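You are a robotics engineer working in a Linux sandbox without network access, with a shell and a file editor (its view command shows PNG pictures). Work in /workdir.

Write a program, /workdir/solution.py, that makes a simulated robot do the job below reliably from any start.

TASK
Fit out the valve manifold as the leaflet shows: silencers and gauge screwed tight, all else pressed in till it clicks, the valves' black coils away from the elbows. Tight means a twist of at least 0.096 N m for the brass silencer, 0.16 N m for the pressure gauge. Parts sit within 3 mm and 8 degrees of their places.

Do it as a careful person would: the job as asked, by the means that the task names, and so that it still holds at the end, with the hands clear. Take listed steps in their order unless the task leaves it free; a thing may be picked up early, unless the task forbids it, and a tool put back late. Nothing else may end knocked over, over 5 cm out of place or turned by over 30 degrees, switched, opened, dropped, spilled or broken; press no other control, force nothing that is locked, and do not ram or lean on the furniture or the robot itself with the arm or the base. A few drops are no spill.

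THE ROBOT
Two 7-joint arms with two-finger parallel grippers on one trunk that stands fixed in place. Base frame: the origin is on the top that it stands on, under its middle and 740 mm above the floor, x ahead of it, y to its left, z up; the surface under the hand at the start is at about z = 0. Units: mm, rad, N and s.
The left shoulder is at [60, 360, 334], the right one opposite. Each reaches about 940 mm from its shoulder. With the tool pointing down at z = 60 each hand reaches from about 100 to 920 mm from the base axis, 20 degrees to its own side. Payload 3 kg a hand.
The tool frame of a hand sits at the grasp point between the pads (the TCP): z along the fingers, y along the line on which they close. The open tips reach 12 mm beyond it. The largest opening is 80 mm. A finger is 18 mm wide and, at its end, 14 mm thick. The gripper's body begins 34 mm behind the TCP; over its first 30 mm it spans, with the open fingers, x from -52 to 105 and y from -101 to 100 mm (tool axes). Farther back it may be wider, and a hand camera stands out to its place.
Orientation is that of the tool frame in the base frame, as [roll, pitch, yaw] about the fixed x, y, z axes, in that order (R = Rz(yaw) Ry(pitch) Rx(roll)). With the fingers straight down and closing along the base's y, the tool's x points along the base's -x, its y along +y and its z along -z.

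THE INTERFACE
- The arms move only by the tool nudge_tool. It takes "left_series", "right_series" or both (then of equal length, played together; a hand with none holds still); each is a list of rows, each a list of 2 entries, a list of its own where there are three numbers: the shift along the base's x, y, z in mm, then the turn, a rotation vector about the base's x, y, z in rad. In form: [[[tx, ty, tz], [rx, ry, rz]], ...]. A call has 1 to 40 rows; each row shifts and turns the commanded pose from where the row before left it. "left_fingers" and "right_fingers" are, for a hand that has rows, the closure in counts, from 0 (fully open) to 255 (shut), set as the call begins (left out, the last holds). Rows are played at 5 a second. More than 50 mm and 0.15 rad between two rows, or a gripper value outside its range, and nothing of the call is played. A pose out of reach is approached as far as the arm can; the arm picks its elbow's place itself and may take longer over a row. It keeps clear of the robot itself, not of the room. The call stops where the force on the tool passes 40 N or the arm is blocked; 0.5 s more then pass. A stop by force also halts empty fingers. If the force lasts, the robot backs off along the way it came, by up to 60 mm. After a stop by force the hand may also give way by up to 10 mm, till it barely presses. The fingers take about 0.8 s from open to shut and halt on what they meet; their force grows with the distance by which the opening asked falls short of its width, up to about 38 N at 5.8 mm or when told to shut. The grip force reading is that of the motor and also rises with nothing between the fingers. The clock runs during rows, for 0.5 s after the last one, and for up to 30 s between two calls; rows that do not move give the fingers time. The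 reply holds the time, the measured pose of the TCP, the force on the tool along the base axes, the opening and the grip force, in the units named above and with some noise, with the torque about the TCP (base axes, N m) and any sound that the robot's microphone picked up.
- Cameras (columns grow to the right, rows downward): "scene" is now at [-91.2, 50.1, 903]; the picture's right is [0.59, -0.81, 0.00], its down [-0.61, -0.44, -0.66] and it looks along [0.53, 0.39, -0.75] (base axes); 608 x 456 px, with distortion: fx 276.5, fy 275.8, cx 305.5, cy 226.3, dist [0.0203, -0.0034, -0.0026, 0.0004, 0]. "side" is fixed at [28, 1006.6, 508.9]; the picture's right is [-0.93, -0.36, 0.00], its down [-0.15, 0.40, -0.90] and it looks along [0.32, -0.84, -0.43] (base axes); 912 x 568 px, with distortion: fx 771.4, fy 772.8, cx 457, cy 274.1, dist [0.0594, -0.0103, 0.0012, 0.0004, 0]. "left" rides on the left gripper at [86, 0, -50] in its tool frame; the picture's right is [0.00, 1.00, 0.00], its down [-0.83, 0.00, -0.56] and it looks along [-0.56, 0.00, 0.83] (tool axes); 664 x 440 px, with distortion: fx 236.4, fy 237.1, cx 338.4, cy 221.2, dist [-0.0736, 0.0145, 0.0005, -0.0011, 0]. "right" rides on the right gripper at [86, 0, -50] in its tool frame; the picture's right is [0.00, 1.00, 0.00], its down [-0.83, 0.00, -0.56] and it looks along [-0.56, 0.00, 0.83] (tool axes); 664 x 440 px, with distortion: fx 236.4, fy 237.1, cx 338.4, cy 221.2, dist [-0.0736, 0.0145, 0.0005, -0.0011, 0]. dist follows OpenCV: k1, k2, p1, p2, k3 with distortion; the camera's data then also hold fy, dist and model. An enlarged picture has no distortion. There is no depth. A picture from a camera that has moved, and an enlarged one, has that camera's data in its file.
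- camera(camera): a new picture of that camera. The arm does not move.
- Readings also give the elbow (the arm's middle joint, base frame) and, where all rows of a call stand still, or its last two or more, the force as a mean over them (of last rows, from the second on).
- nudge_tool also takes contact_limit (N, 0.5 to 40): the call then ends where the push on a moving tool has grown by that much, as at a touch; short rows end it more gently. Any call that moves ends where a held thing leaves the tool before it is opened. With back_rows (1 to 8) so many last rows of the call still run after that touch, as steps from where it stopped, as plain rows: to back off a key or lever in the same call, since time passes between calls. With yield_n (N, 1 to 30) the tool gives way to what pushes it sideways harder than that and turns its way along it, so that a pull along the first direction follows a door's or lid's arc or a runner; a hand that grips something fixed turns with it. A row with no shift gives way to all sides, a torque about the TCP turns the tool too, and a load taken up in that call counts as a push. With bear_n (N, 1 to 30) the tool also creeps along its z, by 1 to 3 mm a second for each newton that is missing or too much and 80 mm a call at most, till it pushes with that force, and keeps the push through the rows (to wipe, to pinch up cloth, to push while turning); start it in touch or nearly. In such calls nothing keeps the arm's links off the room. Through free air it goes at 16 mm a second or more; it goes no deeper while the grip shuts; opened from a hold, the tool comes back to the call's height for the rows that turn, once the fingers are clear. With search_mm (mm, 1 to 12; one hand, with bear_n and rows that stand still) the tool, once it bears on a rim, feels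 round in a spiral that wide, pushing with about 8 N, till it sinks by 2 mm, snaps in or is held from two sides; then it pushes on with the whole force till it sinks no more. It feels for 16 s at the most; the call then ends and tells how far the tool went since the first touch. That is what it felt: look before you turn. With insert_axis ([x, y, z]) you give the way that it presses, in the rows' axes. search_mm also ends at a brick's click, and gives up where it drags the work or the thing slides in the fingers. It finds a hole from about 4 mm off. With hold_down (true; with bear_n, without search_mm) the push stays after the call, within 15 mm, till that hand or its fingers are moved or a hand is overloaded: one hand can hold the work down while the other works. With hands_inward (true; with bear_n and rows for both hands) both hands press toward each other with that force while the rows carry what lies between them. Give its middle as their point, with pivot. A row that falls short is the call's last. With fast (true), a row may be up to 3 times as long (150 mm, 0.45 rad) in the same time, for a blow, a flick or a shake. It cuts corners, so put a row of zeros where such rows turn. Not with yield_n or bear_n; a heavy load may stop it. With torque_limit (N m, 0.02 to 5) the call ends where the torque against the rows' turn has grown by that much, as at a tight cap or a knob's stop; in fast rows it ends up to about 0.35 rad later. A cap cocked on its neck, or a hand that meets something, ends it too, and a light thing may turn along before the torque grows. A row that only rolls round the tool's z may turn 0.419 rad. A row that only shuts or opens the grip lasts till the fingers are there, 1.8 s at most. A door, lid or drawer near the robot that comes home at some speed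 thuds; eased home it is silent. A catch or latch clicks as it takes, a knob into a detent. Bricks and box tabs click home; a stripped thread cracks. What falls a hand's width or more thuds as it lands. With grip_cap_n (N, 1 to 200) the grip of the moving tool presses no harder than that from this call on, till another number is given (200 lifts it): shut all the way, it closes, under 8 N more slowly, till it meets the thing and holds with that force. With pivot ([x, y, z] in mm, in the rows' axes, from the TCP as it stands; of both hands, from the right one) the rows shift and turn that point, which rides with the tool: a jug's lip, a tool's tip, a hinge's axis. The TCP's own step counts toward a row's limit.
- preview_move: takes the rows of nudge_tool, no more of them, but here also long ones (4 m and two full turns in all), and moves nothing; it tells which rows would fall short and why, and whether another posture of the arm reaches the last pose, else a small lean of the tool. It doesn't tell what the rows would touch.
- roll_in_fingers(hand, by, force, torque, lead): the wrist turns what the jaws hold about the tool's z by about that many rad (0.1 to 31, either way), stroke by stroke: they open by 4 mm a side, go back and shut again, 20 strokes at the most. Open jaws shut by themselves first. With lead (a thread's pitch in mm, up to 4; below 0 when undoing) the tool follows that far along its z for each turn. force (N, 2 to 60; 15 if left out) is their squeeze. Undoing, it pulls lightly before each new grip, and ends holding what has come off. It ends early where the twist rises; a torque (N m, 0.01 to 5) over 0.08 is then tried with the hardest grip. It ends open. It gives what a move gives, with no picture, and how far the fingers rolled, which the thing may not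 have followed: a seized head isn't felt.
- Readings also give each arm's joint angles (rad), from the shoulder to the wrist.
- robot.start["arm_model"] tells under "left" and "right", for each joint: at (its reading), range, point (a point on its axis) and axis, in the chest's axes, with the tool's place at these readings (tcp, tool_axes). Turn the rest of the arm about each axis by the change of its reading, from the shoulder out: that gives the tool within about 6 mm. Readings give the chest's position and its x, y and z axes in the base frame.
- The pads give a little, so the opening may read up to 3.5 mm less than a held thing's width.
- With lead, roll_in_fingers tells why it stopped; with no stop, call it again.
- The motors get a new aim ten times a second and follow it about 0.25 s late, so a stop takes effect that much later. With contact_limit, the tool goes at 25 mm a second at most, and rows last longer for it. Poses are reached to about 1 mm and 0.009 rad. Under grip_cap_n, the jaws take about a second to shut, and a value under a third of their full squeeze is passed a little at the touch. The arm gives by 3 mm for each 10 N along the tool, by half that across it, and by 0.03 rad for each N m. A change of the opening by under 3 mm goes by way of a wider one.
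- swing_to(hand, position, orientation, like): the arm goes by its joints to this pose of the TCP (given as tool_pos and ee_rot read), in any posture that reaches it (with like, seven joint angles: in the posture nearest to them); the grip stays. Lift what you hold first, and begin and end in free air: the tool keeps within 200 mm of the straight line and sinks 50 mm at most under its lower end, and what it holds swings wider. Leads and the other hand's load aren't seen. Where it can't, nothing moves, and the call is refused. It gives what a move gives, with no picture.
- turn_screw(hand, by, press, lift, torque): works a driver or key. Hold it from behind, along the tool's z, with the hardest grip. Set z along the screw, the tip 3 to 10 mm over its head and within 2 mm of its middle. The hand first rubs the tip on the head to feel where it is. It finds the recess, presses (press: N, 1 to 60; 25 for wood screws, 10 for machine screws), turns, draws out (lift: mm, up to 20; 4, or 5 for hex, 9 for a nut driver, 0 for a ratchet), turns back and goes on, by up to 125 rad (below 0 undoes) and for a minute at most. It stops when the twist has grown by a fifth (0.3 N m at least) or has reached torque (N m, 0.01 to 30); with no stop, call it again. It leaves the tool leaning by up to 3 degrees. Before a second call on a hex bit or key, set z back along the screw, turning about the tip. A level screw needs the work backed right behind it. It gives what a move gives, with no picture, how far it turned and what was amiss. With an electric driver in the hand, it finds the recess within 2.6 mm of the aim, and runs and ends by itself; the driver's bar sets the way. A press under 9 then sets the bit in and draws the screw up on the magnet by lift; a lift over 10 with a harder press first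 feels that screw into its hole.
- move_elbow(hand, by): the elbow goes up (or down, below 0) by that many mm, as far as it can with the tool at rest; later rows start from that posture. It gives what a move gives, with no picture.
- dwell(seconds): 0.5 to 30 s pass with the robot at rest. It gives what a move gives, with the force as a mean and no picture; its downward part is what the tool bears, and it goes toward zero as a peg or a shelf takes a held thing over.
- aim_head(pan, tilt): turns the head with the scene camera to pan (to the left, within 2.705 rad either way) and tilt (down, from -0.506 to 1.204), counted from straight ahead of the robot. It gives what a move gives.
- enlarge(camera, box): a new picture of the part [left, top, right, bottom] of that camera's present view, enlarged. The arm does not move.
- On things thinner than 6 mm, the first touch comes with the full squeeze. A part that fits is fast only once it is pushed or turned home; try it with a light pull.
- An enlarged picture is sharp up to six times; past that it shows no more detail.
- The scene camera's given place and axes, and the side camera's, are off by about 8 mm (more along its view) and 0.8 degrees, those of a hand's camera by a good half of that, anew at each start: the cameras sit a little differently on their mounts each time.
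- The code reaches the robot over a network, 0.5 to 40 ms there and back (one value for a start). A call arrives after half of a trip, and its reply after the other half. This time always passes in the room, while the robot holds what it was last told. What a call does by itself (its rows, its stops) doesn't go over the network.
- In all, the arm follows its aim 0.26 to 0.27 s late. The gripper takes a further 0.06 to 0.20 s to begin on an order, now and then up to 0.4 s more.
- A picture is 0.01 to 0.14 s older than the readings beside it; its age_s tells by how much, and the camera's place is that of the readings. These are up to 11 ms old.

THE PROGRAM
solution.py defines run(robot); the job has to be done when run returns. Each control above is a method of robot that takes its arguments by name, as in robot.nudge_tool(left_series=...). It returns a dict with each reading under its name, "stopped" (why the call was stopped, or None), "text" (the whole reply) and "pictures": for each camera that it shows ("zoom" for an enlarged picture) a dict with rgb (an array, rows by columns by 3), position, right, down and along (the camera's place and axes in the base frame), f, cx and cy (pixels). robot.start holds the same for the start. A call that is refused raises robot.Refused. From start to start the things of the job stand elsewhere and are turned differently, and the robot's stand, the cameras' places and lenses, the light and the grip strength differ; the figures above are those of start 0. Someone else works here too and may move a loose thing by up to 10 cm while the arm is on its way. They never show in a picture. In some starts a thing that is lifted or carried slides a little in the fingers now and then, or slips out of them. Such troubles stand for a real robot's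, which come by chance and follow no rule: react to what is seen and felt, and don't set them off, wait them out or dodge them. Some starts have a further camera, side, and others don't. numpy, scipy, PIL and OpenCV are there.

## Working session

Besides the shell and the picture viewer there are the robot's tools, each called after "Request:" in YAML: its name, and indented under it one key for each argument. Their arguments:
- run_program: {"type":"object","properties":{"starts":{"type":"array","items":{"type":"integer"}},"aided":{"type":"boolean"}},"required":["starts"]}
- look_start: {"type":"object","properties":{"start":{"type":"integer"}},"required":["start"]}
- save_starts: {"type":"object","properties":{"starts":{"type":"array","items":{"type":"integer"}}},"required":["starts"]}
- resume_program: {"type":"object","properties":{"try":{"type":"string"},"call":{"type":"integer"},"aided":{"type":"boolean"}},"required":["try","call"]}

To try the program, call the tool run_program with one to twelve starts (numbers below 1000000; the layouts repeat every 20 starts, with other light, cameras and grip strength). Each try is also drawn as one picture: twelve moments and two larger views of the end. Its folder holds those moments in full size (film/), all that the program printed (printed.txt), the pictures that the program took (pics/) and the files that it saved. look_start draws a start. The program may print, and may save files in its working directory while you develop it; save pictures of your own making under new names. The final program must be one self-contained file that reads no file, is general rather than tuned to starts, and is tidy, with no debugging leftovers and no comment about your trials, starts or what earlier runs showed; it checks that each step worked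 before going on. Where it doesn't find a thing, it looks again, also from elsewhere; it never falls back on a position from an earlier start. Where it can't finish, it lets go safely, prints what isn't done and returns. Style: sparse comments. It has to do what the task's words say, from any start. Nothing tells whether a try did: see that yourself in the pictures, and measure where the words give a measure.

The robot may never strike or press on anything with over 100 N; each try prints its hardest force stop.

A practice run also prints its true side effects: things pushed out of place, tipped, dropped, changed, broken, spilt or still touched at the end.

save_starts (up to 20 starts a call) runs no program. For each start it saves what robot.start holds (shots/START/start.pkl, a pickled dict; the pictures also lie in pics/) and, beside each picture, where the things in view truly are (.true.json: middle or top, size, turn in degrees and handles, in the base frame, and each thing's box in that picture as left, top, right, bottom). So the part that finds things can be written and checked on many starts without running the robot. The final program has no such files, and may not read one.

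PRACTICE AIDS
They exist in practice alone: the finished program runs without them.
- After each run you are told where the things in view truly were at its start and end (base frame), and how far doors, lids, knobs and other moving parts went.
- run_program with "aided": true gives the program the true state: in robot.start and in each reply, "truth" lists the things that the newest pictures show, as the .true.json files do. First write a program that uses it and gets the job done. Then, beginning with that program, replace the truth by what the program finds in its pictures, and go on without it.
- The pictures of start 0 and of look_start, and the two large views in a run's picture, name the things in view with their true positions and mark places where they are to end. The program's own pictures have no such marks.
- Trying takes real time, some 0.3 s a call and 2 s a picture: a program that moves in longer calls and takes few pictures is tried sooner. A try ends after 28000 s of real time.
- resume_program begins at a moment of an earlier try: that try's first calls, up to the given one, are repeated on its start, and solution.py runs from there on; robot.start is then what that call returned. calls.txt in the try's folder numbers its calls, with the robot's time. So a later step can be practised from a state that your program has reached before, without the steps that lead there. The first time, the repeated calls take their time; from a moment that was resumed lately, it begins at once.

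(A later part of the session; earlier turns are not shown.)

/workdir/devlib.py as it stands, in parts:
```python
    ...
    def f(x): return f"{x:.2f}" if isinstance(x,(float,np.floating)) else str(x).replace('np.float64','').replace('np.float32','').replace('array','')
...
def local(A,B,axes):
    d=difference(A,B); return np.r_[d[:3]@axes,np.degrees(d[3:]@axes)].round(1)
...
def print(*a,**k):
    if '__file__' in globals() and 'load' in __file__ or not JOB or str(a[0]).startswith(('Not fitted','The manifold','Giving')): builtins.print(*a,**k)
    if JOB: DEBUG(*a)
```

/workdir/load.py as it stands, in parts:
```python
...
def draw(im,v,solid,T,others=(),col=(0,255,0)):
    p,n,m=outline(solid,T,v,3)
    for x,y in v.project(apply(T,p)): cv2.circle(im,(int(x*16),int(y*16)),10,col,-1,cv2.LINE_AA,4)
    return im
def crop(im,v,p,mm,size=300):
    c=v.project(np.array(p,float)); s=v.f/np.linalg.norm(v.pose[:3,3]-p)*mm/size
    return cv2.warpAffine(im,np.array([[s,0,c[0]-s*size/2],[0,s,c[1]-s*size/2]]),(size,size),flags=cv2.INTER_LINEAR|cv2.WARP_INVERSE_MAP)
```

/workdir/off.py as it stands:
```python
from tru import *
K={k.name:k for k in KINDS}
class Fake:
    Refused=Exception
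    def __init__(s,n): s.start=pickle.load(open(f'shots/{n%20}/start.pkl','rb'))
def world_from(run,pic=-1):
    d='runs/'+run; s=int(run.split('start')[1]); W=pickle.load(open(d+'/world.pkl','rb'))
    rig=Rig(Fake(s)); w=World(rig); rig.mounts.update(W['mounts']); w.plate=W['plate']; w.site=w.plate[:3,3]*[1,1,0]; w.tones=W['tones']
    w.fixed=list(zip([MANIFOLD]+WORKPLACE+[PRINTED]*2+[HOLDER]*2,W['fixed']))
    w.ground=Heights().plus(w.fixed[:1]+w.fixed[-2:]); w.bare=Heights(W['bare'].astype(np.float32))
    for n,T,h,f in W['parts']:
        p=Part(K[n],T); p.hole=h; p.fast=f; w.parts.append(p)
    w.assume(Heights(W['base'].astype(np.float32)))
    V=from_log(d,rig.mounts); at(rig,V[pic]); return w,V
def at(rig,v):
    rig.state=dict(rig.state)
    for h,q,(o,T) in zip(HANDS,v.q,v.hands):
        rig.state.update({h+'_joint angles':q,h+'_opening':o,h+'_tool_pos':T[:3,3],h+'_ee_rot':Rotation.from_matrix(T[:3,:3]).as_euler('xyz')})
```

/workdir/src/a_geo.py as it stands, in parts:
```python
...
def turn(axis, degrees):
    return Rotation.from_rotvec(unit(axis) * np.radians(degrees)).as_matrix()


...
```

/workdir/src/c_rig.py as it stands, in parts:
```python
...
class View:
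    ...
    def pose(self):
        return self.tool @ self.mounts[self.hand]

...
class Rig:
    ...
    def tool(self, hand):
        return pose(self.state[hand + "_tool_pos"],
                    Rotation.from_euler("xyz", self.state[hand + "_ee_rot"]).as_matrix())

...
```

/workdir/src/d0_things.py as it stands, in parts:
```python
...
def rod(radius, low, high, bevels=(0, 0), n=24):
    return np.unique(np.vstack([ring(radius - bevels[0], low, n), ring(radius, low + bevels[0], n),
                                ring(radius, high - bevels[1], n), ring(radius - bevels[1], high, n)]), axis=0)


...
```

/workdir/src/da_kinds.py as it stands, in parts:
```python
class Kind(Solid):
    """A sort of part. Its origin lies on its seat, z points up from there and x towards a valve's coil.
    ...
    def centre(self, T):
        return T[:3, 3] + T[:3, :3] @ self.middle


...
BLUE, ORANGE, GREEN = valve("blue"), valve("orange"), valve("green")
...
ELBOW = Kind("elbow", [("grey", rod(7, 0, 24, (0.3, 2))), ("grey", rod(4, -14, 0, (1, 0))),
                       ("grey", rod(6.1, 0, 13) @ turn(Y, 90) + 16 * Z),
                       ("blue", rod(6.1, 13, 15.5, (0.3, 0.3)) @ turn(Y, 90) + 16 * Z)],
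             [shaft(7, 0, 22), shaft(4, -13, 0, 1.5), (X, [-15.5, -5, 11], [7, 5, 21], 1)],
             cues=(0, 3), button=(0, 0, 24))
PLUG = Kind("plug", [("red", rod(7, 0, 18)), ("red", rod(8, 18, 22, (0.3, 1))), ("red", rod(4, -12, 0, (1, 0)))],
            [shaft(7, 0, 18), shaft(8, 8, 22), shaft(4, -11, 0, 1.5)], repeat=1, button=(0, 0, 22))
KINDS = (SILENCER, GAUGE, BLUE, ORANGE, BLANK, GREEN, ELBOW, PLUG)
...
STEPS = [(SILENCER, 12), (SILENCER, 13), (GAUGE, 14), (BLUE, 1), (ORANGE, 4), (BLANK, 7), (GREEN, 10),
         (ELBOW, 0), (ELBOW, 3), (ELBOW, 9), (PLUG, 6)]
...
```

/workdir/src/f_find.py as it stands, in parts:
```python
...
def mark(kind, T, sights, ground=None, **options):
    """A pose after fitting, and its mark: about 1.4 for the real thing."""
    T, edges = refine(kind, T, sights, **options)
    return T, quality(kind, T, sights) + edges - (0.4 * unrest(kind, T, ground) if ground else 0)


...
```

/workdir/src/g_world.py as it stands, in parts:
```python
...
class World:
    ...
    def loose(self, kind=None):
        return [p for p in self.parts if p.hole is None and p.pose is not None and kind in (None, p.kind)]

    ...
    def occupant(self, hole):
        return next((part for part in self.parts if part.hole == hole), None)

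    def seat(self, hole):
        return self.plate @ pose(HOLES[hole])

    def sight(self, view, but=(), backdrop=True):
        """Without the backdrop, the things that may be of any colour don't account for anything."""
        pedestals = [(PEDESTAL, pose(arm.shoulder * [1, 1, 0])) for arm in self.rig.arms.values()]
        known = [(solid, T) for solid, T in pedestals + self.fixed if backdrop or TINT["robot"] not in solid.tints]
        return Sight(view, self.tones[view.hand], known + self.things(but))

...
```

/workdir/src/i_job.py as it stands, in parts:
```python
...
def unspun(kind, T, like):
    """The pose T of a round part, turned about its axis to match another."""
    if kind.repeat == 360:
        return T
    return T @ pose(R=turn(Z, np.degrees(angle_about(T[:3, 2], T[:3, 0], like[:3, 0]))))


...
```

View /workdir/v/a.png

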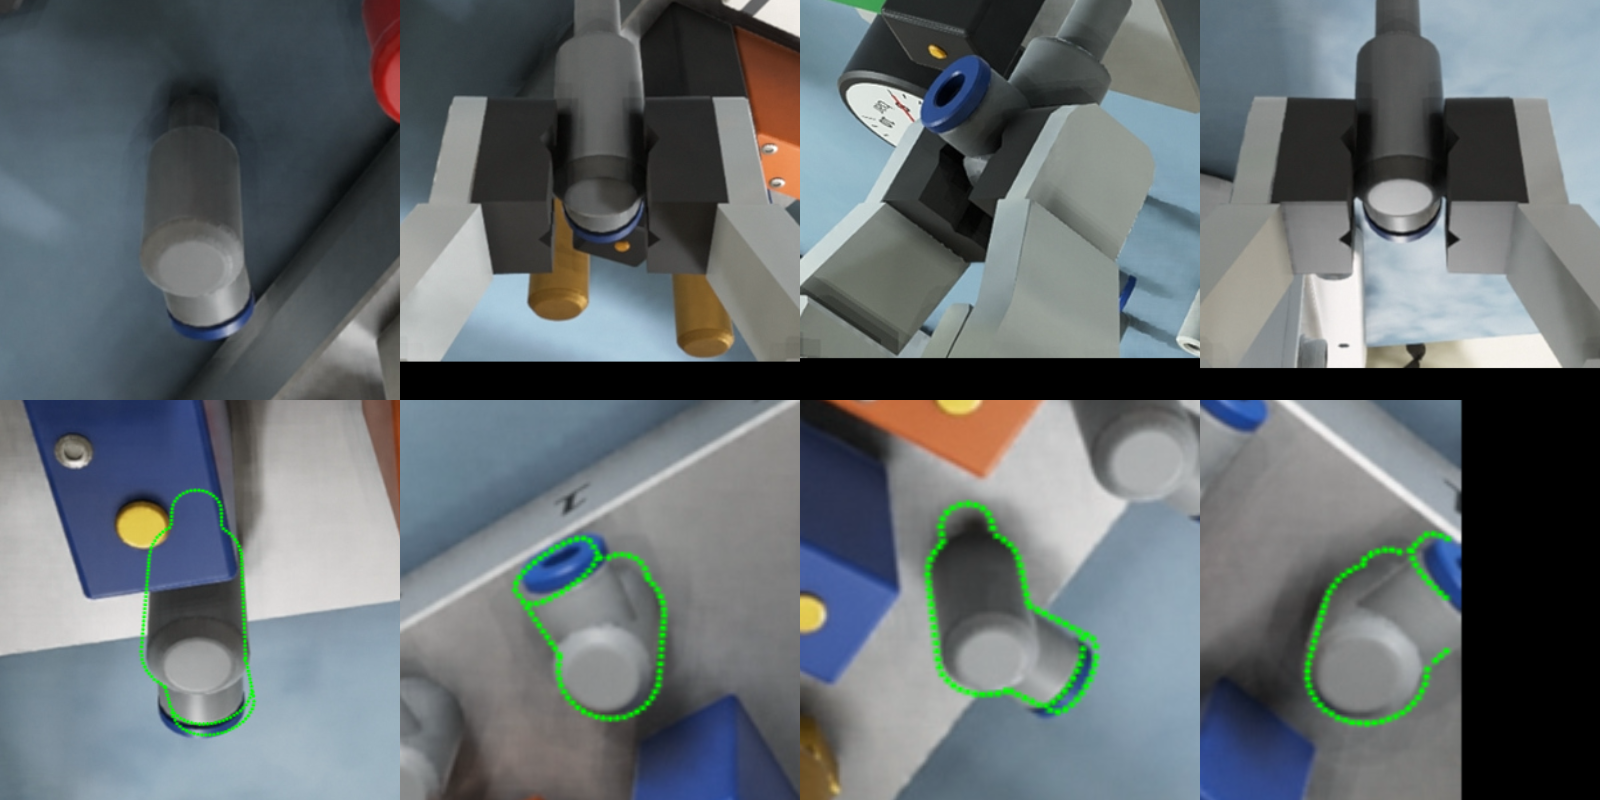

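```bash
cd /workdir && cat src/d0_things.py; for s in 48 49 53 54 55 56 57; do echo $s; grep "judged elbow" runs/029_start$s/debug.txt | awk '{$1="";$2="";print}' | cut -c1-90; done
```

```text
# ---------------------------------------------------------------- the things of the job

PLATE_HEIGHT = 26.0
STATIONS = (63, 27, -9, -45)
HOLES = np.array([[x, y, 0] for y in STATIONS for x in (-34, -1, 29)]
                 + [[-26, 109, 0], [26, 109, 0], [0, -103, 0]], float)
BORES = np.array([4.2, 4.7, 3.2] * 4 + [5.1, 5.1, 6.7])
CHAMFER = [1.0, 1.2]


WAYS = np.array([direction(137.5 * i, np.degrees(np.arccos(1 - (i + 0.5) / 80))) for i in range(160)])

# Ranges of hue, of chroma and of lightness against the bench.
COLOURS = {"bench": (118, 170, 0.135, 0.34, -9, 9), "blue": (100, 140, 0.38, 9, -9, 9),
           "green": (185, 240, 0.3, 9, -9, 9), "brass": (276, 302, 0.3, 9, -9, 9),
           "orange": (299, 338, 0.5, 9, -9, 9), "red": (343, 376, 0.5, 9, -9, 9),
           "black": (0, 440, -1, 0.16, -9, -0.35), "dark": (0, 440, -1, 0.11, -9, -0.05),
           "grey": (0, 440, -1, 0.125, -1.1, 0.75), "metal": (0, 440, -1, 0.125, -1.1, 9),
           "cream": (0, 440, -1, 0.125, -0.7, 9), "paper": (0, 440, -1, 0.15, -0.5, 9),
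           "robot": (0, 440, -1, 9, -9, 9)}
TINT = {name: number for number, name in enumerate(COLOURS)}
VIVID = [TINT[name] for name in ("green", "brass", "orange", "red")]


def ring(radius, z, n=24):
    angles = np.arange(n) * 2 * np.pi / n
    return np.c_[radius * np.cos(angles), radius * np.sin(angles), np.full(n, float(z))]


def rod(radius, low, high, bevels=(0, 0), n=24):
    return np.unique(np.vstack([ring(radius - bevels[0], low, n), ring(radius, low + bevels[0], n),
                                ring(radius, high - bevels[1], n), ring(radius - bevels[1], high, n)]), axis=0)


def block(low, high, bevel=0.0):
    return np.unique([corner for axis in np.eye(3) for corner in itertools.product(
        *zip(low + bevel * (1 - axis), high - bevel * (1 - axis)))], axis=0)


class Solid:
    """Convex pieces, each of one colour, in the thing's own frame."""

    def __init__(self, *pieces):
        self.tints = np.array([TINT[colour] for colour, _ in pieces])
        self.corners = [corners for _, corners in pieces]
        self.planes = [np.unique(ConvexHull(c).equations.round(5), axis=0) for c in self.corners]
        self.hull = np.vstack(self.corners)
        self.low, self.high = self.hull.min(0), self.hull.max(0)
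        self.middle, self.radius = (self.low + self.high) / 2, np.linalg.norm(self.high - self.low) / 2

    def depths(self, eyes, rays):
        """How many ray lengths ahead each piece is met."""
        met = []
        for planes in self.planes:
            slope = rays @ planes[:, :3].T + 1e-12
            t = -(eyes @ planes[:, :3].T + planes[:, 3]) / slope
            enter, leave = np.where(slope < 0, t, -np.inf).max(-1), np.where(slope > 0, t, np.inf).min(-1)
            met.append(np.where((enter < leave) & (leave > 0), enter, np.inf))
        return np.array(met)

    def looks(self):
        """Seen from each of the WAYS: points on it and just round it, their colours, which lie round it, their area."""
        cell, count = self.radius / 22, 240
        grid = np.stack(np.meshgrid(*[np.arange(-28, 29) * cell] * 2), -1)
        looks = []
        for way in WAYS:
            across = unit(np.cross(way, [0.6, 0.8, 0.01]))
            eyes = self.middle + grid @ [across, np.cross(way, across)] + way * self.radius
            met = self.depths(eyes, -way)
            away, nearest = ndimage.distance_transform_edt(np.isinf(met.min(0)), return_indices=True)
            met = met[:, nearest[0], nearest[1]]
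            chosen = np.argwhere(away < np.where(np.isin(self.tints[met.argmin(0)], VIVID), 4.5, 2.3))
            i, j = chosen[np.linspace(0, len(chosen) - 1, count).astype(int)].T
            met = met[:, i, j]
            looks.append((eyes[i, j] - met.min(0)[:, None] * way, self.tints[met.argmin(0)], away[i, j] > 0,
                          len(chosen) * cell ** 2 / count))
        points, colours, outside, areas = (np.array(column) for column in zip(*looks))
        counts = np.bincount(colours.ravel())
        rarity = np.clip(np.sqrt(counts.max() / counts[colours]), 1, 3)
        # Shadows look black and much looks like metal.
        trust = np.select([colours == TINT["metal"], colours == TINT["black"]], [0.7, rarity * rarity / 3], rarity)
        return points, colours, outside, areas[:, None] * trust


def sample(image, pixels):
    flat = pixels.reshape(len(pixels), -1, 2).astype(np.float32)
    values = cv2.remap(image, flat, None, cv2.INTER_LINEAR, borderMode=cv2.BORDER_REPLICATE)
    return values.reshape(pixels.shape[:-1] + image.shape[2:])


def depths(solid, T, view, pixels):
    camera = inverse(T) @ view.pose
    return solid.depths(camera[:3, 3], view.rays(pixels, camera))


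def outline(solid, T, view, spacing):
    """Points on the visible rims of a solid, their outward normals in the picture, and their pieces."""
    points, normals, pieces = [], [], []
    for k, corners in enumerate(solid.corners):
        pixels = view.project(apply(T, corners))
        hull = cv2.convexHull(pixels.astype(np.float32), returnPoints=False)[:, 0]
        hull = np.r_[hull, hull[0]]
        edges = np.diff(pixels[hull], axis=0)
        way = np.r_[0, np.cumsum(np.linalg.norm(edges, axis=1))]
        at = np.arange(spacing / 2, min(way[-1], 1500 * spacing), spacing)
        points.append(np.transpose([np.interp(at, way, c) for c in corners[hull].T]))
        normals.append(unit(edges[np.searchsorted(way, at) - 1])[:, ::-1] * [1, -1])
        pieces.append(np.full(len(at), k))
    points, normals, pieces = np.vstack(points), np.vstack(normals), np.concatenate(pieces)
    pixels = view.project(apply(T, points))
    both = np.array([pixels - normals, pixels + 1.5 * normals])
    inner, outer = np.moveaxis(depths(solid, T, view, both), 1, 0)
    near = inner[pieces, np.arange(len(pieces))]
    alike = np.isfinite(outer.min(0)) & (solid.tints[outer.argmin(0)] == solid.tints[pieces])
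    shown = view.shows(pixels, 4) & np.isfinite(near) & (near <= inner.min(0) + 0.05) & ~alike
    return points[shown], normals[shown], pieces[shown]


def find_edges(view, pixels, normals, reach):
    """Where, along each normal and within about reach pixels, the colour changes, and how surely."""
    steps = np.arange(-2 * reach - 2, 2 * reach + 2.1, 0.5)
    profile = np.log(sample(smoothed(view), pixels[:, None] + steps[:, None] * normals[:, None]) + 14)
    light = profile.mean(2, keepdims=True)
    change = np.linalg.norm(np.gradient(profile - 0.72 * light, axis=1), axis=2) * 2
    merit = change * np.exp(-0.5 * (steps / reach) ** 2)
    peak = (change >= np.roll(change, 1, 1)) & (change > np.roll(change, -1, 1))
    k = np.clip((merit * peak).argmax(1), 1, len(steps) - 2)
    a, b, c = (change[np.arange(len(k)), k + i] for i in (-1, 0, 1))
    offsets = steps[k] + np.clip(0.25 * (a - c) / np.minimum(a - 2 * b + c, -1e-6), -0.5, 0.5)
    return offsets, np.clip((b - 0.008) / 0.03, 0, 1) * (np.abs(offsets) < 2 * reach)
48
  [c595] judged elbow [212.8 312.8 30.6] t0.0 y3 1.25 -0.40 [False False] True
  [c626] judged elbow [212.8 276.9 30.9] t0.0 y3 1.24 -0.07 [False False] True
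  [c706] judged elbow [212.8 204.9 30.8] t0.0 y1 1.23 -0.19 [False False] True
  [c745] judged elbow [212.8 312.9 30. ] t0.0 y3 1.12 -1.01 [False False] True
  [c745] judged elbow [212.8 276.9 30.1] t0.0 y2 1.13 -0.91 [False False] True
  [c745] judged elbow [212.8 205. 29.6] t0.0 y1 1.34 -1.41 [False False] True
49
  [c417] judged elbow [262.9 262.8 31.2] t0.0 y3 1.24 0.16 [False False] True
  [c446] judged elbow [262.9 226.7 31.4] t0.0 y6 1.14 0.38 [False False] True
  [c476] judged elbow [262.9 154.8 31.7] t0.0 y3 1.07 0.74 [False False] True
  [c526] judged elbow [262.9 154.8 31.2] t0.0 y4 1.14 0.20 [False False] True
  [c526] judged elbow [262.9 262.9 30.7] t0.0 y2 1.15 -0.30 [False False] True
  [c526] judged elbow [262.9 226.7 30.8] t0.0 y4 1.08 -0.15 [False False] True
53
  [c391] judged elbow [213. 212.7 31.6] t0.0 y5 1.06 0.58 [False False] True
  [c474] judged elbow [213. 176.8 30.8] t0.0 y3 1.18 -0.23 [False False] True
  [c535] judged elbow [213. 105. 30.7] t0.0 y1 1.52 -0.30 [False False] True
  [c576] judged elbow [213. 212.8 31.1] t0.0 y4 1.14 0.12 [False False] True
  [c576] judged elbow [213. 176.9 31.1] t0.0 y1 1.16 0.06 [False False] True
  [c576] judged elbow [213. 105. 31.2] t0.0 y0 1.36 0.24 [False False] True
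54
  [c428] judged elbow [262.8 212.9 30.2] t0.0 y1 1.40 -0.78 [False False] True
  [c457] judged elbow [262.8 176.9 30.9] t0.0 y2 1.50 -0.15 [False False] True
  [c538] judged elbow [262.8 105.1 30.5] t0.0 y-2 1.56 -0.45 [False False] True
  [c576] judged elbow [262.8 105. 30.8] t0.0 y-0 1.28 -0.23 [False False] True
  [c576] judged elbow [262.8 212.9 30.8] t0.0 y2 1.22 -0.15 [False False] True
  [c576] judged elbow [262.8 177.1 31.2] t0.0 y-1 1.31 0.21 [False False] True
55
  [c517] judged elbow [212.9 262.8 30.7] t0.0 y5 1.40 -0.34 [False False] True
  [c562] judged elbow [212.9 226.9 31.2] t0.0 y3 1.07 0.16 [False False] True
  [c626] judged elbow [212.8 155. 30.3] t0.0 y1 1.49 -0.72 [False False] True
  [c672] judged elbow [212.9 226.8 30.6] t0.0 y4 1.10 -0.41 [False False] True
  [c672] judged elbow [212.8 155.1 30.6] t0.0 y0 1.45 -0.38 [False False] True
  [c672] judged elbow [212.9 262.8 30.9] t0.0 y5 1.39 -0.06 [False False] True
56
  [c405] judged elbow [212.9 212.8 30.7] t0.0 y3 1.10 -0.28 [False False] True
  [c434] judged elbow [212.9 176.9 30.6] t0.0 y2 1.32 -0.37 [False False] True
  [c465] judged elbow [212.8 105. 30.6] t0.0 y0 1.30 -0.39 [False False] True
57
  [c535] judged elbow [263.2 213.3 31.3] t0.0 y-5 1.34 0.34 [False False] True
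  [c564] judged elbow [263.1 177. 31.5] t0.0 y2 1.07 0.47 [False False] True
  [c627] judged elbow [262.9 105. 30.9] t0.0 y1 1.55 -0.14 [False False] True
  [c675] judged elbow [262.9 105. 30.8] t0.0 y0 1.35 -0.16 [False False] True
  [c675] judged elbow [263.2 213.3 30.6] t0.0 y-5 1.18 -0.37 [False False] True
  [c675] judged elbow [263.1 177. 30.7] t0.0 y2 1.23 -0.32 [False False] True
```

```bash
cd /workdir && cat > y3.py <<'E'
from off import *
TR={48:(1,0,0),49:(-1,2,0),53:(2,-1,-1),54:(0,1,-1),55:(5,0,0),56:(1,0,0),57:(-8,0,0)}
data=[]
for s,tr in TR.items():
    w,V=world_from(f'029_start{s}'); w.known=w.base
    rev=[v for v in V if v.tag=='review'][-4:]
    jud=[v for v in V if v.tag=='judge']
    for hole,t in zip((0,3,9),tr):
        p=w.occupant(hole); c=ELBOW.centre(w.seat(hole))
        j=min(jud[-4:],key=lambda v:np.linalg.norm((v.tool[:3,3]-c)[:2]))
        later=[w.occupant(h) for h in (0,3,9,6)[(0,3,9).index(hole):]]
        data.append((s,hole,t,w.seat(hole),[w.sight(v,[p]) for v in rev],[w.sight(j,later)]))
def elbow(rt,rc,x0,x1,z=16,top=24,bev=2):
    return Kind("elbow", [("grey", rod(7, 0, top, (0.3, bev))), ("grey", rod(4, -14, 0, (1, 0))),("grey", rod(rt, 0, x0) @ turn(Y, 90) + z * Z),("blue", rod(rc, x0, x1, (0.3, 0.3)) @ turn(Y, 90) + z * Z)],[])
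def test(kind,stiff,which,label=''):
    err=[];ms=[]
    for s,hole,t,seat,*ss in data:
        if which==0 and not ss[0]: continue
        T,m=max((mark(kind,seat@pose(R=turn(Z,y)),ss[which],stiffness=stiff) for y in (0,8,-8)),key=lambda f:f[1])
        err.append(np.degrees(np.arctan2(T[1,0],T[0,0]))-t); ms.append(m)
    print(label,stiff,which,f"rms {np.sqrt(np.mean(np.square(err))):.2f} m {np.mean(ms):.2f}",np.round(err).astype(int),flush=True)
for which in (0,1):
    for stiff in ((20,20,.3,10,10,.3),(1,1,.3,10,10,.1),(1,1,.3,1,1,.1),(3,3,.3,1,1,.1),(3,3,.3,.5,.5,.1)):
        test(ELBOW,stiff,which)
for a in ((5.8,6.1,13,15.5),(6.1,6.4,13,15.5),(5.8,6.4,13,15.5),(6.1,6.1,13,16),(6.1,6.1,13.5,16),(6.1,6.1,12.5,15.5),(6.1,6.1,13,15.5,16.5),(6.1,6.1,13,15.5,15.5),(6.1,6.1,13,15.5,16,23.5),(6.1,6.1,13,15.5,16,24,1.2)):
    for which in (0,1): test(elbow(*a),(1,1,.3,1,1,.1),which,a)
E
timeout 550 python3 y3.py
```

```text
 (20, 20, 0.3, 10, 10, 0.3) 0 rms 2.57 m 1.23 [5 4 1 3 4 4 1 2 1 3 0 1 1 5 0 1 1 0]
 (1, 1, 0.3, 10, 10, 0.1) 0 rms 0.55 m 1.33 [ 0  0 -1  0  0  1 -1  0  1  0 -1  0  0  0  0  0  0  0]
 (1, 1, 0.3, 1, 1, 0.1) 0 rms 0.54 m 1.35 [ 0  0 -1  0  0  1 -1  0  1 -1 -1  0  0  0  0  0 -1  0]
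 (3, 3, 0.3, 1, 1, 0.1) 0 rms 0.78 m 1.33 [ 0  0  0  1  1  2  0  1  0  1 -2  0  0  0  0  0  0  0]
 (3, 3, 0.3, 0.5, 0.5, 0.1) 0 rms 0.59 m 1.34 [ 0  0  0  0  0  1 -1  0  1  0 -1 -1  0  0  0 -1  0  0]
 (20, 20, 0.3, 10, 10, 0.3) 1 rms 2.81 m 1.28 [ 2  3  0  5  5  2  5  4  3  0  1 -1  0  3  3  4  3  1  2  2  1]
 (1, 1, 0.3, 10, 10, 0.1) 1 rms 0.35 m 1.43 [ 0 -1  0  1  0  0  0  0  1  0  0  0  0  0  0  0  0  0  1  0  0]
 (1, 1, 0.3, 1, 1, 0.1) 1 rms 0.36 m 1.43 [ 0 -1  0  1 -1  0  0  0  1  0  0  0  0  0  0  1  0  0  0  0  0]
 (3, 3, 0.3, 1, 1, 0.1) 1 rms 0.78 m 1.42 [0 0 0 2 1 1 1 2 1 0 0 0 0 1 0 0 0 0 1 0 0]
 (3, 3, 0.3, 0.5, 0.5, 0.1) 1 rms 0.38 m 1.43 [0 0 0 1 0 0 1 0 0 0 0 0 0 0 0 0 0 0 0 0 0]
(5.8, 6.1, 13, 15.5) (1, 1, 0.3, 1, 1, 0.1) 0 rms 0.43 m 1.35 [ 0 -1  0  0  0  1  0  0  0  0 -1 -1  0  0  0  0  0  0]
(5.8, 6.1, 13, 15.5) (1, 1, 0.3, 1, 1, 0.1) 1 rms 0.38 m 1.42 [ 0 -1  0  0  0  0  0  0  1  0  0 -1  0  0  0  1  0  0  0  0  0]
(6.1, 6.4, 13, 15.5) (1, 1, 0.3, 1, 1, 0.1) 0 rms 1.06 m 1.33 [-2  0 -1  0 -1  2 -1  0  1 -1 -2  0 -1 -1 -1 -1 -1  1]
(6.1, 6.4, 13, 15.5) (1, 1, 0.3, 1, 1, 0.1) 1 rms 0.33 m 1.42 [ 0  0  0  0  0  0 -1  0  0  0 -1  0  0  0  0  0  0  0  0  0  0]
(5.8, 6.4, 13, 15.5) (1, 1, 0.3, 1, 1, 0.1) 0 rms 0.77 m 1.31 [-1 -1 -1  0 -1  1  0  0  0 -1  0 -1 -1  0  1 -1 -1  0]
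(5.8, 6.4, 13, 15.5) (1, 1, 0.3, 1, 1, 0.1) 1 rms 0.50 m 1.41 [-1 -1 -1  0 -1  0 -1  0  0  1  0  0  0 -1  0  0  0  0  0 -1  0]
(6.1, 6.1, 13, 16) (1, 1, 0.3, 1, 1, 0.1) 0 rms 0.62 m 1.28 [ 0  0 -1  0  0  1  0  0  0 -1 -1 -1 -1  0 -1  0 -1  0]
(6.1, 6.1, 13, 16) (1, 1, 0.3, 1, 1, 0.1) 1 rms 0.36 m 1.43 [ 0 -1  0  0  0  0 -1  0  0  0 -1  0  0  0  0  0  0  0  0  0  0]
(6.1, 6.1, 13.5, 16) (1, 1, 0.3, 1, 1, 0.1) 0 rms 0.63 m 1.32 [ 0  0  0  0  0  0 -1 -1  0  0 -2 -1  0  0 -1  0 -1 -1]
(6.1, 6.1, 13.5, 16) (1, 1, 0.3, 1, 1, 0.1) 1 rms 0.37 m 1.44 [ 0 -1  0  1  0  0 -1  0  0  0 -1  0  0  0  0  0  0  0  0  0  0]
(6.1, 6.1, 12.5, 15.5) (1, 1, 0.3, 1, 1, 0.1) 0 rms 0.71 m 1.29 [ 0  0  0  1  1  1  0  0  1  0 -1 -1 -1  0  0  0 -1  0]
(6.1, 6.1, 12.5, 15.5) (1, 1, 0.3, 1, 1, 0.1) 1 rms 0.39 m 1.42 [ 0 -1  0  1  0  0  0  0  0  0 -1  0  0  0  0  0  0 -1  0 -1  0]
(6.1, 6.1, 13, 15.5, 16.5) (1, 1, 0.3, 1, 1, 0.1) 0 rms 0.51 m 1.32 [ 0  0 -1  0  0  1 -1  0  1  1 -1  0  0  0  0  0 -1  0]
(6.1, 6.1, 13, 15.5, 16.5) (1, 1, 0.3, 1, 1, 0.1) 1 rms 0.34 m 1.44 [ 0  0  0  0  0  0  0  0  0  0 -1  0  0  0  0  1  0  0  0  0  0]
(6.1, 6.1, 13, 15.5, 15.5) (1, 1, 0.3, 1, 1, 0.1) 0 rms 0.73 m 1.34 [ 0 -1 -1  0  0  1 -1  0  0 -1 -1  0 -1  0 -1 -1 -1  0]
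(6.1, 6.1, 13, 15.5, 15.5) (1, 1, 0.3, 1, 1, 0.1) 1 rms 0.40 m 1.44 [-1 -1  0  1  0  0  1  0  0  0 -1  0  0  0  0  0  0  0  0  0  0]
(6.1, 6.1, 13, 15.5, 16, 23.5) (1, 1, 0.3, 1, 1, 0.1) 0 rms 0.56 m 1.34 [ 0  0  0  0  1  1 -1  0  0  1 -1  0  0  0  0  1  0  1]
(6.1, 6.1, 13, 15.5, 16, 23.5) (1, 1, 0.3, 1, 1, 0.1) 1 rms 0.35 m 1.46 [ 0 -1  0  1  0  0  0  0  0  0  0  0  0  0  0  0  0 -1  0  0  0]
(6.1, 6.1, 13, 15.5, 16, 24, 1.2) (1, 1, 0.3, 1, 1, 0.1) 0 rms 0.81 m 1.33 [ 0 -1 -1  0  0  1 -1 -1  0 -1 -1 -1 -1  0 -1 -1 -1  0]
(6.1, 6.1, 13, 15.5, 16, 24, 1.2) (1, 1, 0.3, 1, 1, 0.1) 1 rms 0.46 m 1.43 [-1  0  0  1  0  0  1  0  1  0  0  0  0  0  0  0  0  0  0 -1  0]
```

```bash
cd /workdir && cat > y4.py <<'E'
from off import *
for s in map(int,sys.argv[1].split(',')):
    w,V=world_from(f'029_start{s}'); w.known=w.base
    rev=[v for v in V if v.tag=='review'][-4:]; ims=[]
    for kind,hole in STEPS:
        p=w.occupant(hole)
        if not p or not rev: continue
        seat=w.seat(hole); ss=[w.sight(v,[p]) for v in rev]; line=f"{s} {kind.name[:6]:7}"
        for stiff in ((20,20,.3,10,10,.3),(1,1,.3,10,10,.1),(1,1,.3,1,1,.1)):
            T,m=max((mark(kind,seat@pose(u*Z),ss,stiffness=stiff) for u in (0,3)),key=lambda f:f[1])
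            line+=f" {m:.2f} {str(local(seat,unspun(kind,T,seat),np.eye(3))):36}"
        print(line,flush=True)
        if kind is BLUE: ims=[crop(draw(bgr(v),v,kind,seat),v,kind.centre(seat),90,400) for v in rev]
    if s==55: cv2.imwrite('v/a.png',np.hstack(ims))
E
timeout 550 python3 y4.py 55,49,53,48
```

```text
55 silenc  1.39 [ 0.  -0.  -0.4  0.   0.   0. ]      1.50 [-0.1 -0.2 -0.2  0.   0.   0. ]      1.52 [-0.1 -0.1 -0.2  0.2  0.1  0. ]     
55 silenc  1.51 [ 0.  -0.  -0.3  0.   0.   0. ]      1.54 [ 0.  -0.1 -0.3  0.  -0.  -0. ]      1.60 [ 0.1 -0.2 -0.1  0.2 -0.2 -0. ]     
55 gauge   1.15 [ 0.   0.   0.2 -0.   0.  -0. ]      1.17 [ 0.1  0.1  0.2 -0.  -0.   0. ]      1.16 [ 0.2  0.   0.2 -0.2 -0.2  0. ]     
55 blue v  1.43 [ 0.  -0.   0.6  0.   0.  -0. ]      1.52 [ 0.1 -0.2  0.7  0.   0.   0.3]      1.50 [-0.2 -0.1  1.1  0.7  0.5  0.4]     
55 orange  1.34 [-0.  -0.  -0.4  0.   0.  -1. ]      1.41 [-0.1 -0.7  0.4  0.   0.   0.2]      1.54 [-0.2 -0.4  0.3  1.2  0.5  0.1]     
55 blanki  0.72 [ 0.  -0.   0.3  0.  -0.  -1.7]      0.95 [-0.1 -0.9  0.5  0.  -0.  -0.2]      0.97 [-0.  -0.7  0.3  1.2 -0.2 -0. ]     
55 green   1.55 [ 0.  -0.  -0.2 -0.   0.  -0.4]      1.65 [ 0.4 -0.  -0.3 -0.   0.  -0.4]      1.64 [ 0.4  0.  -0.4 -0.4  0.1 -0.7]     
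55 elbow   1.38 [ 0.  -0.  -0.   0.   0.   4.7]      1.39 [ 0.2 -0.2  0.1  0.   0.   4.6]      1.39 [ 0.2 -0.2  0.1  0.2  0.   4.6]     
55 elbow   1.11 [-0.  -0.  -0.5  0.  -0.   3.7]      1.37 [ 0.1 -1.1 -0.   0.  -0.  -0. ]      1.40 [ 0.2 -0.8  0.1  0.9 -0.3 -0. ]     
55 elbow   1.46 [ 0.  -0.  -0.4  0.   0.   0.1]      1.46 [ 0.3 -0.2 -0.1  0.  -0.  -0.5]      1.46 [ 0.3 -0.2 -0.1  0.1 -0.  -0.5]     
55 plug    1.10 [-0.  -0.  -2.8  0.  -0.  -0. ]      1.42 [-0.1 -0.8 -2.6  0.  -0.  -0. ]      1.44 [ 0.  -0.7 -2.5  0.3 -0.3 -0. ]     
49 silenc  1.38 [ 0.  -0.  -0.1  0.   0.   0. ]      1.47 [ 0.2 -0.  -0.2  0.  -0.  -0. ]      1.51 [ 0.3  0.1 -0.2  0.2 -0.2 -0. ]     
49 silenc  1.40 [ 0. -0. -0.  0.  0.  0.]            1.58 [ 0.3 -0.1 -0.2  0.  -0.  -0. ]      1.60 [ 0.4 -0.  -0.2  0.1 -0.2 -0. ]     
49 gauge   1.25 [ 0.   0.   0.6 -0.   0.  -0. ]      1.25 [ 0.   0.1  0.7 -0.  -0.   0. ]      1.24 [ 0.1 -0.   0.7 -0.4 -0.2  0. ]     
49 blue v  1.29 [ 0.  -0.   0.1  0.   0.  -0.8]      1.50 [ 0.6 -0.5 -0.3  0.   0.  -0.1]      1.48 [ 0.6 -0.4 -0.3  0.6  0.2  0.4]     
49 orange  1.49 [ 0.  -0.   0.3  0.   0.  -1.2]      1.57 [ 0.5 -0.5  0.2  0.  -0.  -0.2]      1.62 [ 0.5 -0.4  0.1  0.7 -0.1  0.2]     
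49 blanki  0.95 [ 0.  -0.   0.2 -0.   0.  -0.1]      0.97 [ 0.4 -0.1  0.1 -0.   0.   0. ]      0.94 [ 0.4 -0.1  0.2 -0.3  0.3  0. ]     
49 green   1.55 [ 0.   0.   0.5 -0.   0.  -0.2]      1.63 [ 0.3  0.3  0.  -0.  -0.  -0.8]      1.69 [ 0.3  0.1 -0.  -0.6  0.  -0.8]     
49 elbow   1.16 [-0.  -0.  -0.2  0.   0.   1.8]      1.29 [ 0.1 -0.7 -0.1  0.  -0.  -0.4]      1.31 [ 0.1 -0.7 -0.1  0.5 -0.2 -0.7]     
49 elbow   1.07 [-0.  -0.  -0.2  0.  -0.   4.3]      1.28 [ 0.1 -0.8  0.1  0.  -0.   2.5]      1.29 [ 0.2 -0.7  0.2  0.8 -0.4  2. ]     
49 elbow   1.15 [ 0.  -0.   0.2  0.   0.   3.6]      1.29 [ 0.2 -0.7  0.3  0.  -0.   1.3]      1.29 [ 0.3 -0.6  0.4  0.6 -0.2  1. ]     
49 plug    1.39 [ 0.  -0.  -1.9  0.   0.   0. ]      1.45 [ 0.5 -0.3 -2.5 -0.  -0.   0. ]      1.47 [ 0.6 -0.3 -2.5 -0.1 -0.1  0. ]     
53 silenc  1.58 [-0.   0.   0.6 -0.  -0.   0. ]      1.57 [-0.2  0.1  0.4  0.  -0.  -0. ]      1.60 [-0.1  0.2  0.5  0.2 -0.3 -0. ]     
53 silenc  1.56 [-0.   0.   0.4 -0.  -0.   0. ]      1.55 [ 0.1  0.1  0.3  0.  -0.  -0. ]      1.57 [ 0.2  0.1  0.3  0.1 -0.2 -0. ]     
53 gauge   1.18 [-0.  -0.   0.7  0.  -0.  -0. ]      1.20 [-0.2 -0.1  0.7 -0.  -0.   0. ]      1.19 [-0.  -0.2  0.7 -0.1 -0.4  0. ]     
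53 blue v  1.34 [ 0.  -0.  -0.3  0.   0.  -1.3]      1.51 [ 0.2 -0.6 -0.3  0.   0.  -0.4]      1.50 [ 0.  -0.3 -0.   1.   0.4 -0.2]     
53 orange  1.52 [0.  0.  0.2 0.  0.  0.1]            1.50 [ 0.1  0.3  0.1  0.   0.  -0.3]      1.49 [-0.1  0.3  0.4  0.3  0.6 -0.2]     
53 blanki  0.92 [ 0.  -0.   0.1  0.  -0.  -0.3]      0.89 [ 0.1 -0.1  0.1  0.  -0.  -0.1]      0.87 [ 0.1 -0.1  0.1  0.4 -0.2 -0. ]     
53 green   1.66 [ 0.   0.  -0.2 -0.   0.  -0.4]      1.68 [ 0.3 -0.  -0.1 -0.   0.  -0.6]      1.69 [ 0.1 -0.1 -0.  -0.3  0.5 -0.5]     
53 elbow   1.12 [-0.  -0.  -0.   0.  -0.   3.4]      1.32 [-0.2 -0.7  0.2  0.  -0.   1.3]      1.35 [-0.2 -0.6  0.3  0.4 -0.2  1.4]     
53 elbow   1.17 [-0.  -0.   0.1  0.  -0.   1.2]      1.30 [-0.2 -0.5  0.2  0.  -0.  -1. ]      1.33 [-0.1 -0.5  0.3  0.4 -0.3 -1.2]     
53 elbow   1.36 [-0.  -0.   0.2  0.  -0.  -0. ]      1.35 [-0.  -0.1  0.2  0.  -0.  -0.7]      1.35 [-0.  -0.1  0.3  0.1 -0.1 -0.7]     
53 plug    1.24 [-0. -0. -2.  0. -0. -0.]            1.40 [-0.3 -0.5 -2.3  0.  -0.  -0. ]      1.41 [-0.2 -0.5 -2.2  0.1 -0.3 -0. ]     
48 silenc  1.57 [-0.   0.  -0.5  0.  -0.  -0. ]      1.55 [-0.2  0.2 -0.8  0.  -0.  -0. ]      1.53 [-0.2  0.2 -0.5  0.4 -0.1 -0. ]     
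48 silenc  1.43 [ 0.  -0.  -0.5  0.   0.   0. ]      1.48 [-0.   0.2 -0.7 -0.   0.  -0. ]      1.48 [ 0.   0.2 -0.7 -0.  -0.1  0. ]     
48 gauge   0.91 [ 0.  -0.  -0.9 -0.   0.1 -0. ]      1.09 [ 0.5 -0.1 -0.3 -0.  -0.   0. ]      1.09 [ 0.6 -0.2 -0.3 -0.2 -0.2  0. ]     
48 blue v  1.37 [ 0.  -0.  -0.9  0.   0.   0.3]      1.52 [ 0.5  0.1 -1.2  0.   0.   0.3]      1.53 [ 0.2  0.1 -0.7  0.5  0.5  0.7]     
48 orange  1.23 [ 0.  -0.  -0.7  0.   0.  -0.3]      1.38 [ 0.5 -0.6 -0.4  0.   0.   0.9]      1.53 [ 0.2 -0.4  0.1  1.7  0.7  0.6]     
48 blanki  1.01 [ 0.  -0.  -0.4  0.   0.   0.2]      1.01 [ 0.4 -0.  -0.6  0.  -0.   0.2]      1.02 [ 0.4  0.  -0.6  0.3 -0.   0.2]     
48 green   1.51 [ 0.  -0.  -0.2 -0.   0.   0.3]      1.60 [ 0.5  0.  -0.3 -0.   0.   0.2]      1.65 [ 0.4 -0.  -0.4 -0.6  0.4  0. ]     
48 elbow   1.09 [-0.  -0.  -1.1  0.  -0.   2.6]      1.33 [-0.2 -0.8 -0.5  0.  -0.   1.4]      1.39 [-0.1 -0.7 -0.4  0.8 -0.1  0.9]     
48 elbow   1.13 [-0.  -0.  -0.9  0.  -0.   2.2]      1.30 [ 0.1 -0.8 -0.5  0.  -0.   0.1]      1.34 [ 0.1 -0.7 -0.4  0.7 -0.3 -0.2]     
48 elbow   1.36 [ 0.  -0.  -1.4  0.   0.   0.6]      1.43 [ 0.4 -0.3 -0.8  0.  -0.  -0.6]      1.44 [ 0.4 -0.3 -0.8  0.2 -0.  -0.6]     
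48 plug    1.48 [-0. -0. -3.  0. -0. -0.]            1.43 [-0.  -0.3 -2.9  0.  -0.  -0. ]      1.42 [ 0.  -0.3 -2.9  0.1 -0.2 -0. ]     
```

View /workdir/v/a.png

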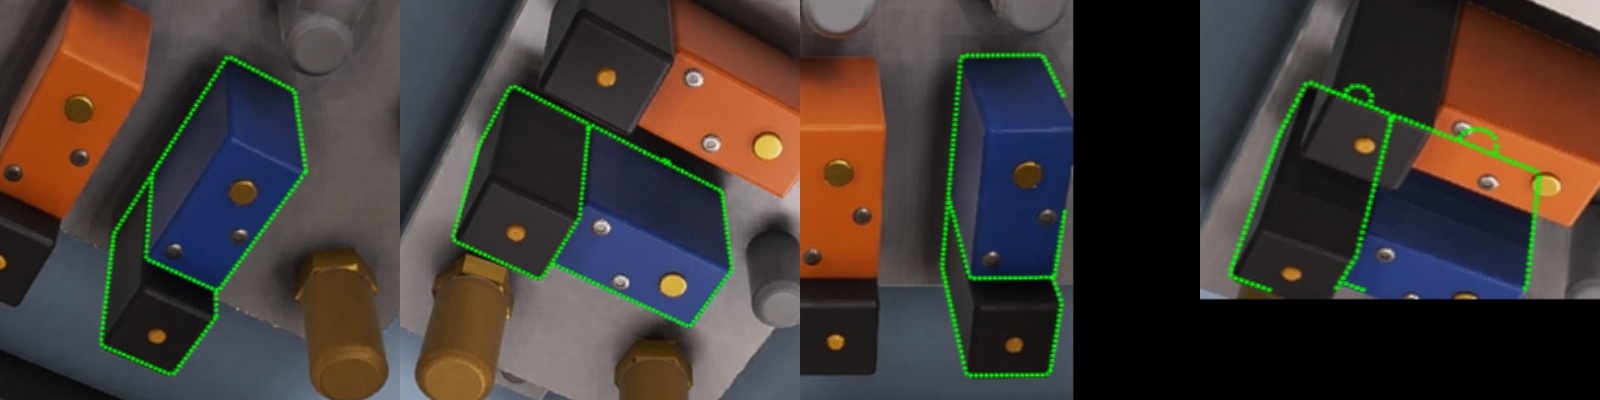

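```bash
cd /workdir && cat > y5.py <<'E'
from off import *
w,V=world_from('029_start56'); w.known=w.base
p=w.loose(PLUG)[0]; vs=[v for v in V if v.tag=='near'][-6:]
def plug(st,h,cap): return Kind("plug", [("red", rod(7, st-12, h)), ("red", rod(8, h, cap, (0.3, 1))), ("red", rod(4, -12, st-12, (1, 0)))],[])
ss=[w.sight(v,[p]) for v in vs]
for a in ((12,18,22),(14,18,22),(13,18,22),(14,19,22),(14,17,22),(14,18,21.5)):
    T,m=mark(plug(*a),p.pose,ss); print(a,round(m,2),T[:3,3])
ims=[crop(draw(bgr(v),v,PLUG,p.pose),v,PLUG.centre(p.pose),50,400) for v in vs[:2]]
w,V=world_from('029_start49'); hs=[v for v in V if v.tag=='held'][-2:]
ims+=[crop(bgr(v),v,max((T for _,T in v.hands),key=lambda T:-T[2,3])[:3,3]-10*Z,60,400) for v in hs]
cv2.imwrite('v/a.png',np.hstack(ims))
for k in KINDS: print(k.name,len(k.surface),k.radius)
E
timeout 550 python3 y5.py
```

```text
(12, 18, 22) 1.72 [188.65 309.08  11.28]
(14, 18, 22) 1.81 [188.64 309.02  11.47]
(13, 18, 22) 1.74 [188.64 309.07  11.35]
(14, 19, 22) 1.81 [188.62 309.03  11.4 ]
(14, 17, 22) 1.79 [188.63 309.03  11.48]
(14, 18, 21.5) 1.83 [188.73 309.06  11.76]
silencer 952 26.800746258266763
gauge 1416 36.69335770953648
blue valve 1270 39.92492955535426
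orange valve 1142 39.92492955535426
blanking module 1232 33.06527634845957
green valve 1142 39.92492955535426
elbow 1335 23.163818769797004
plug 988 20.42057785666214
```

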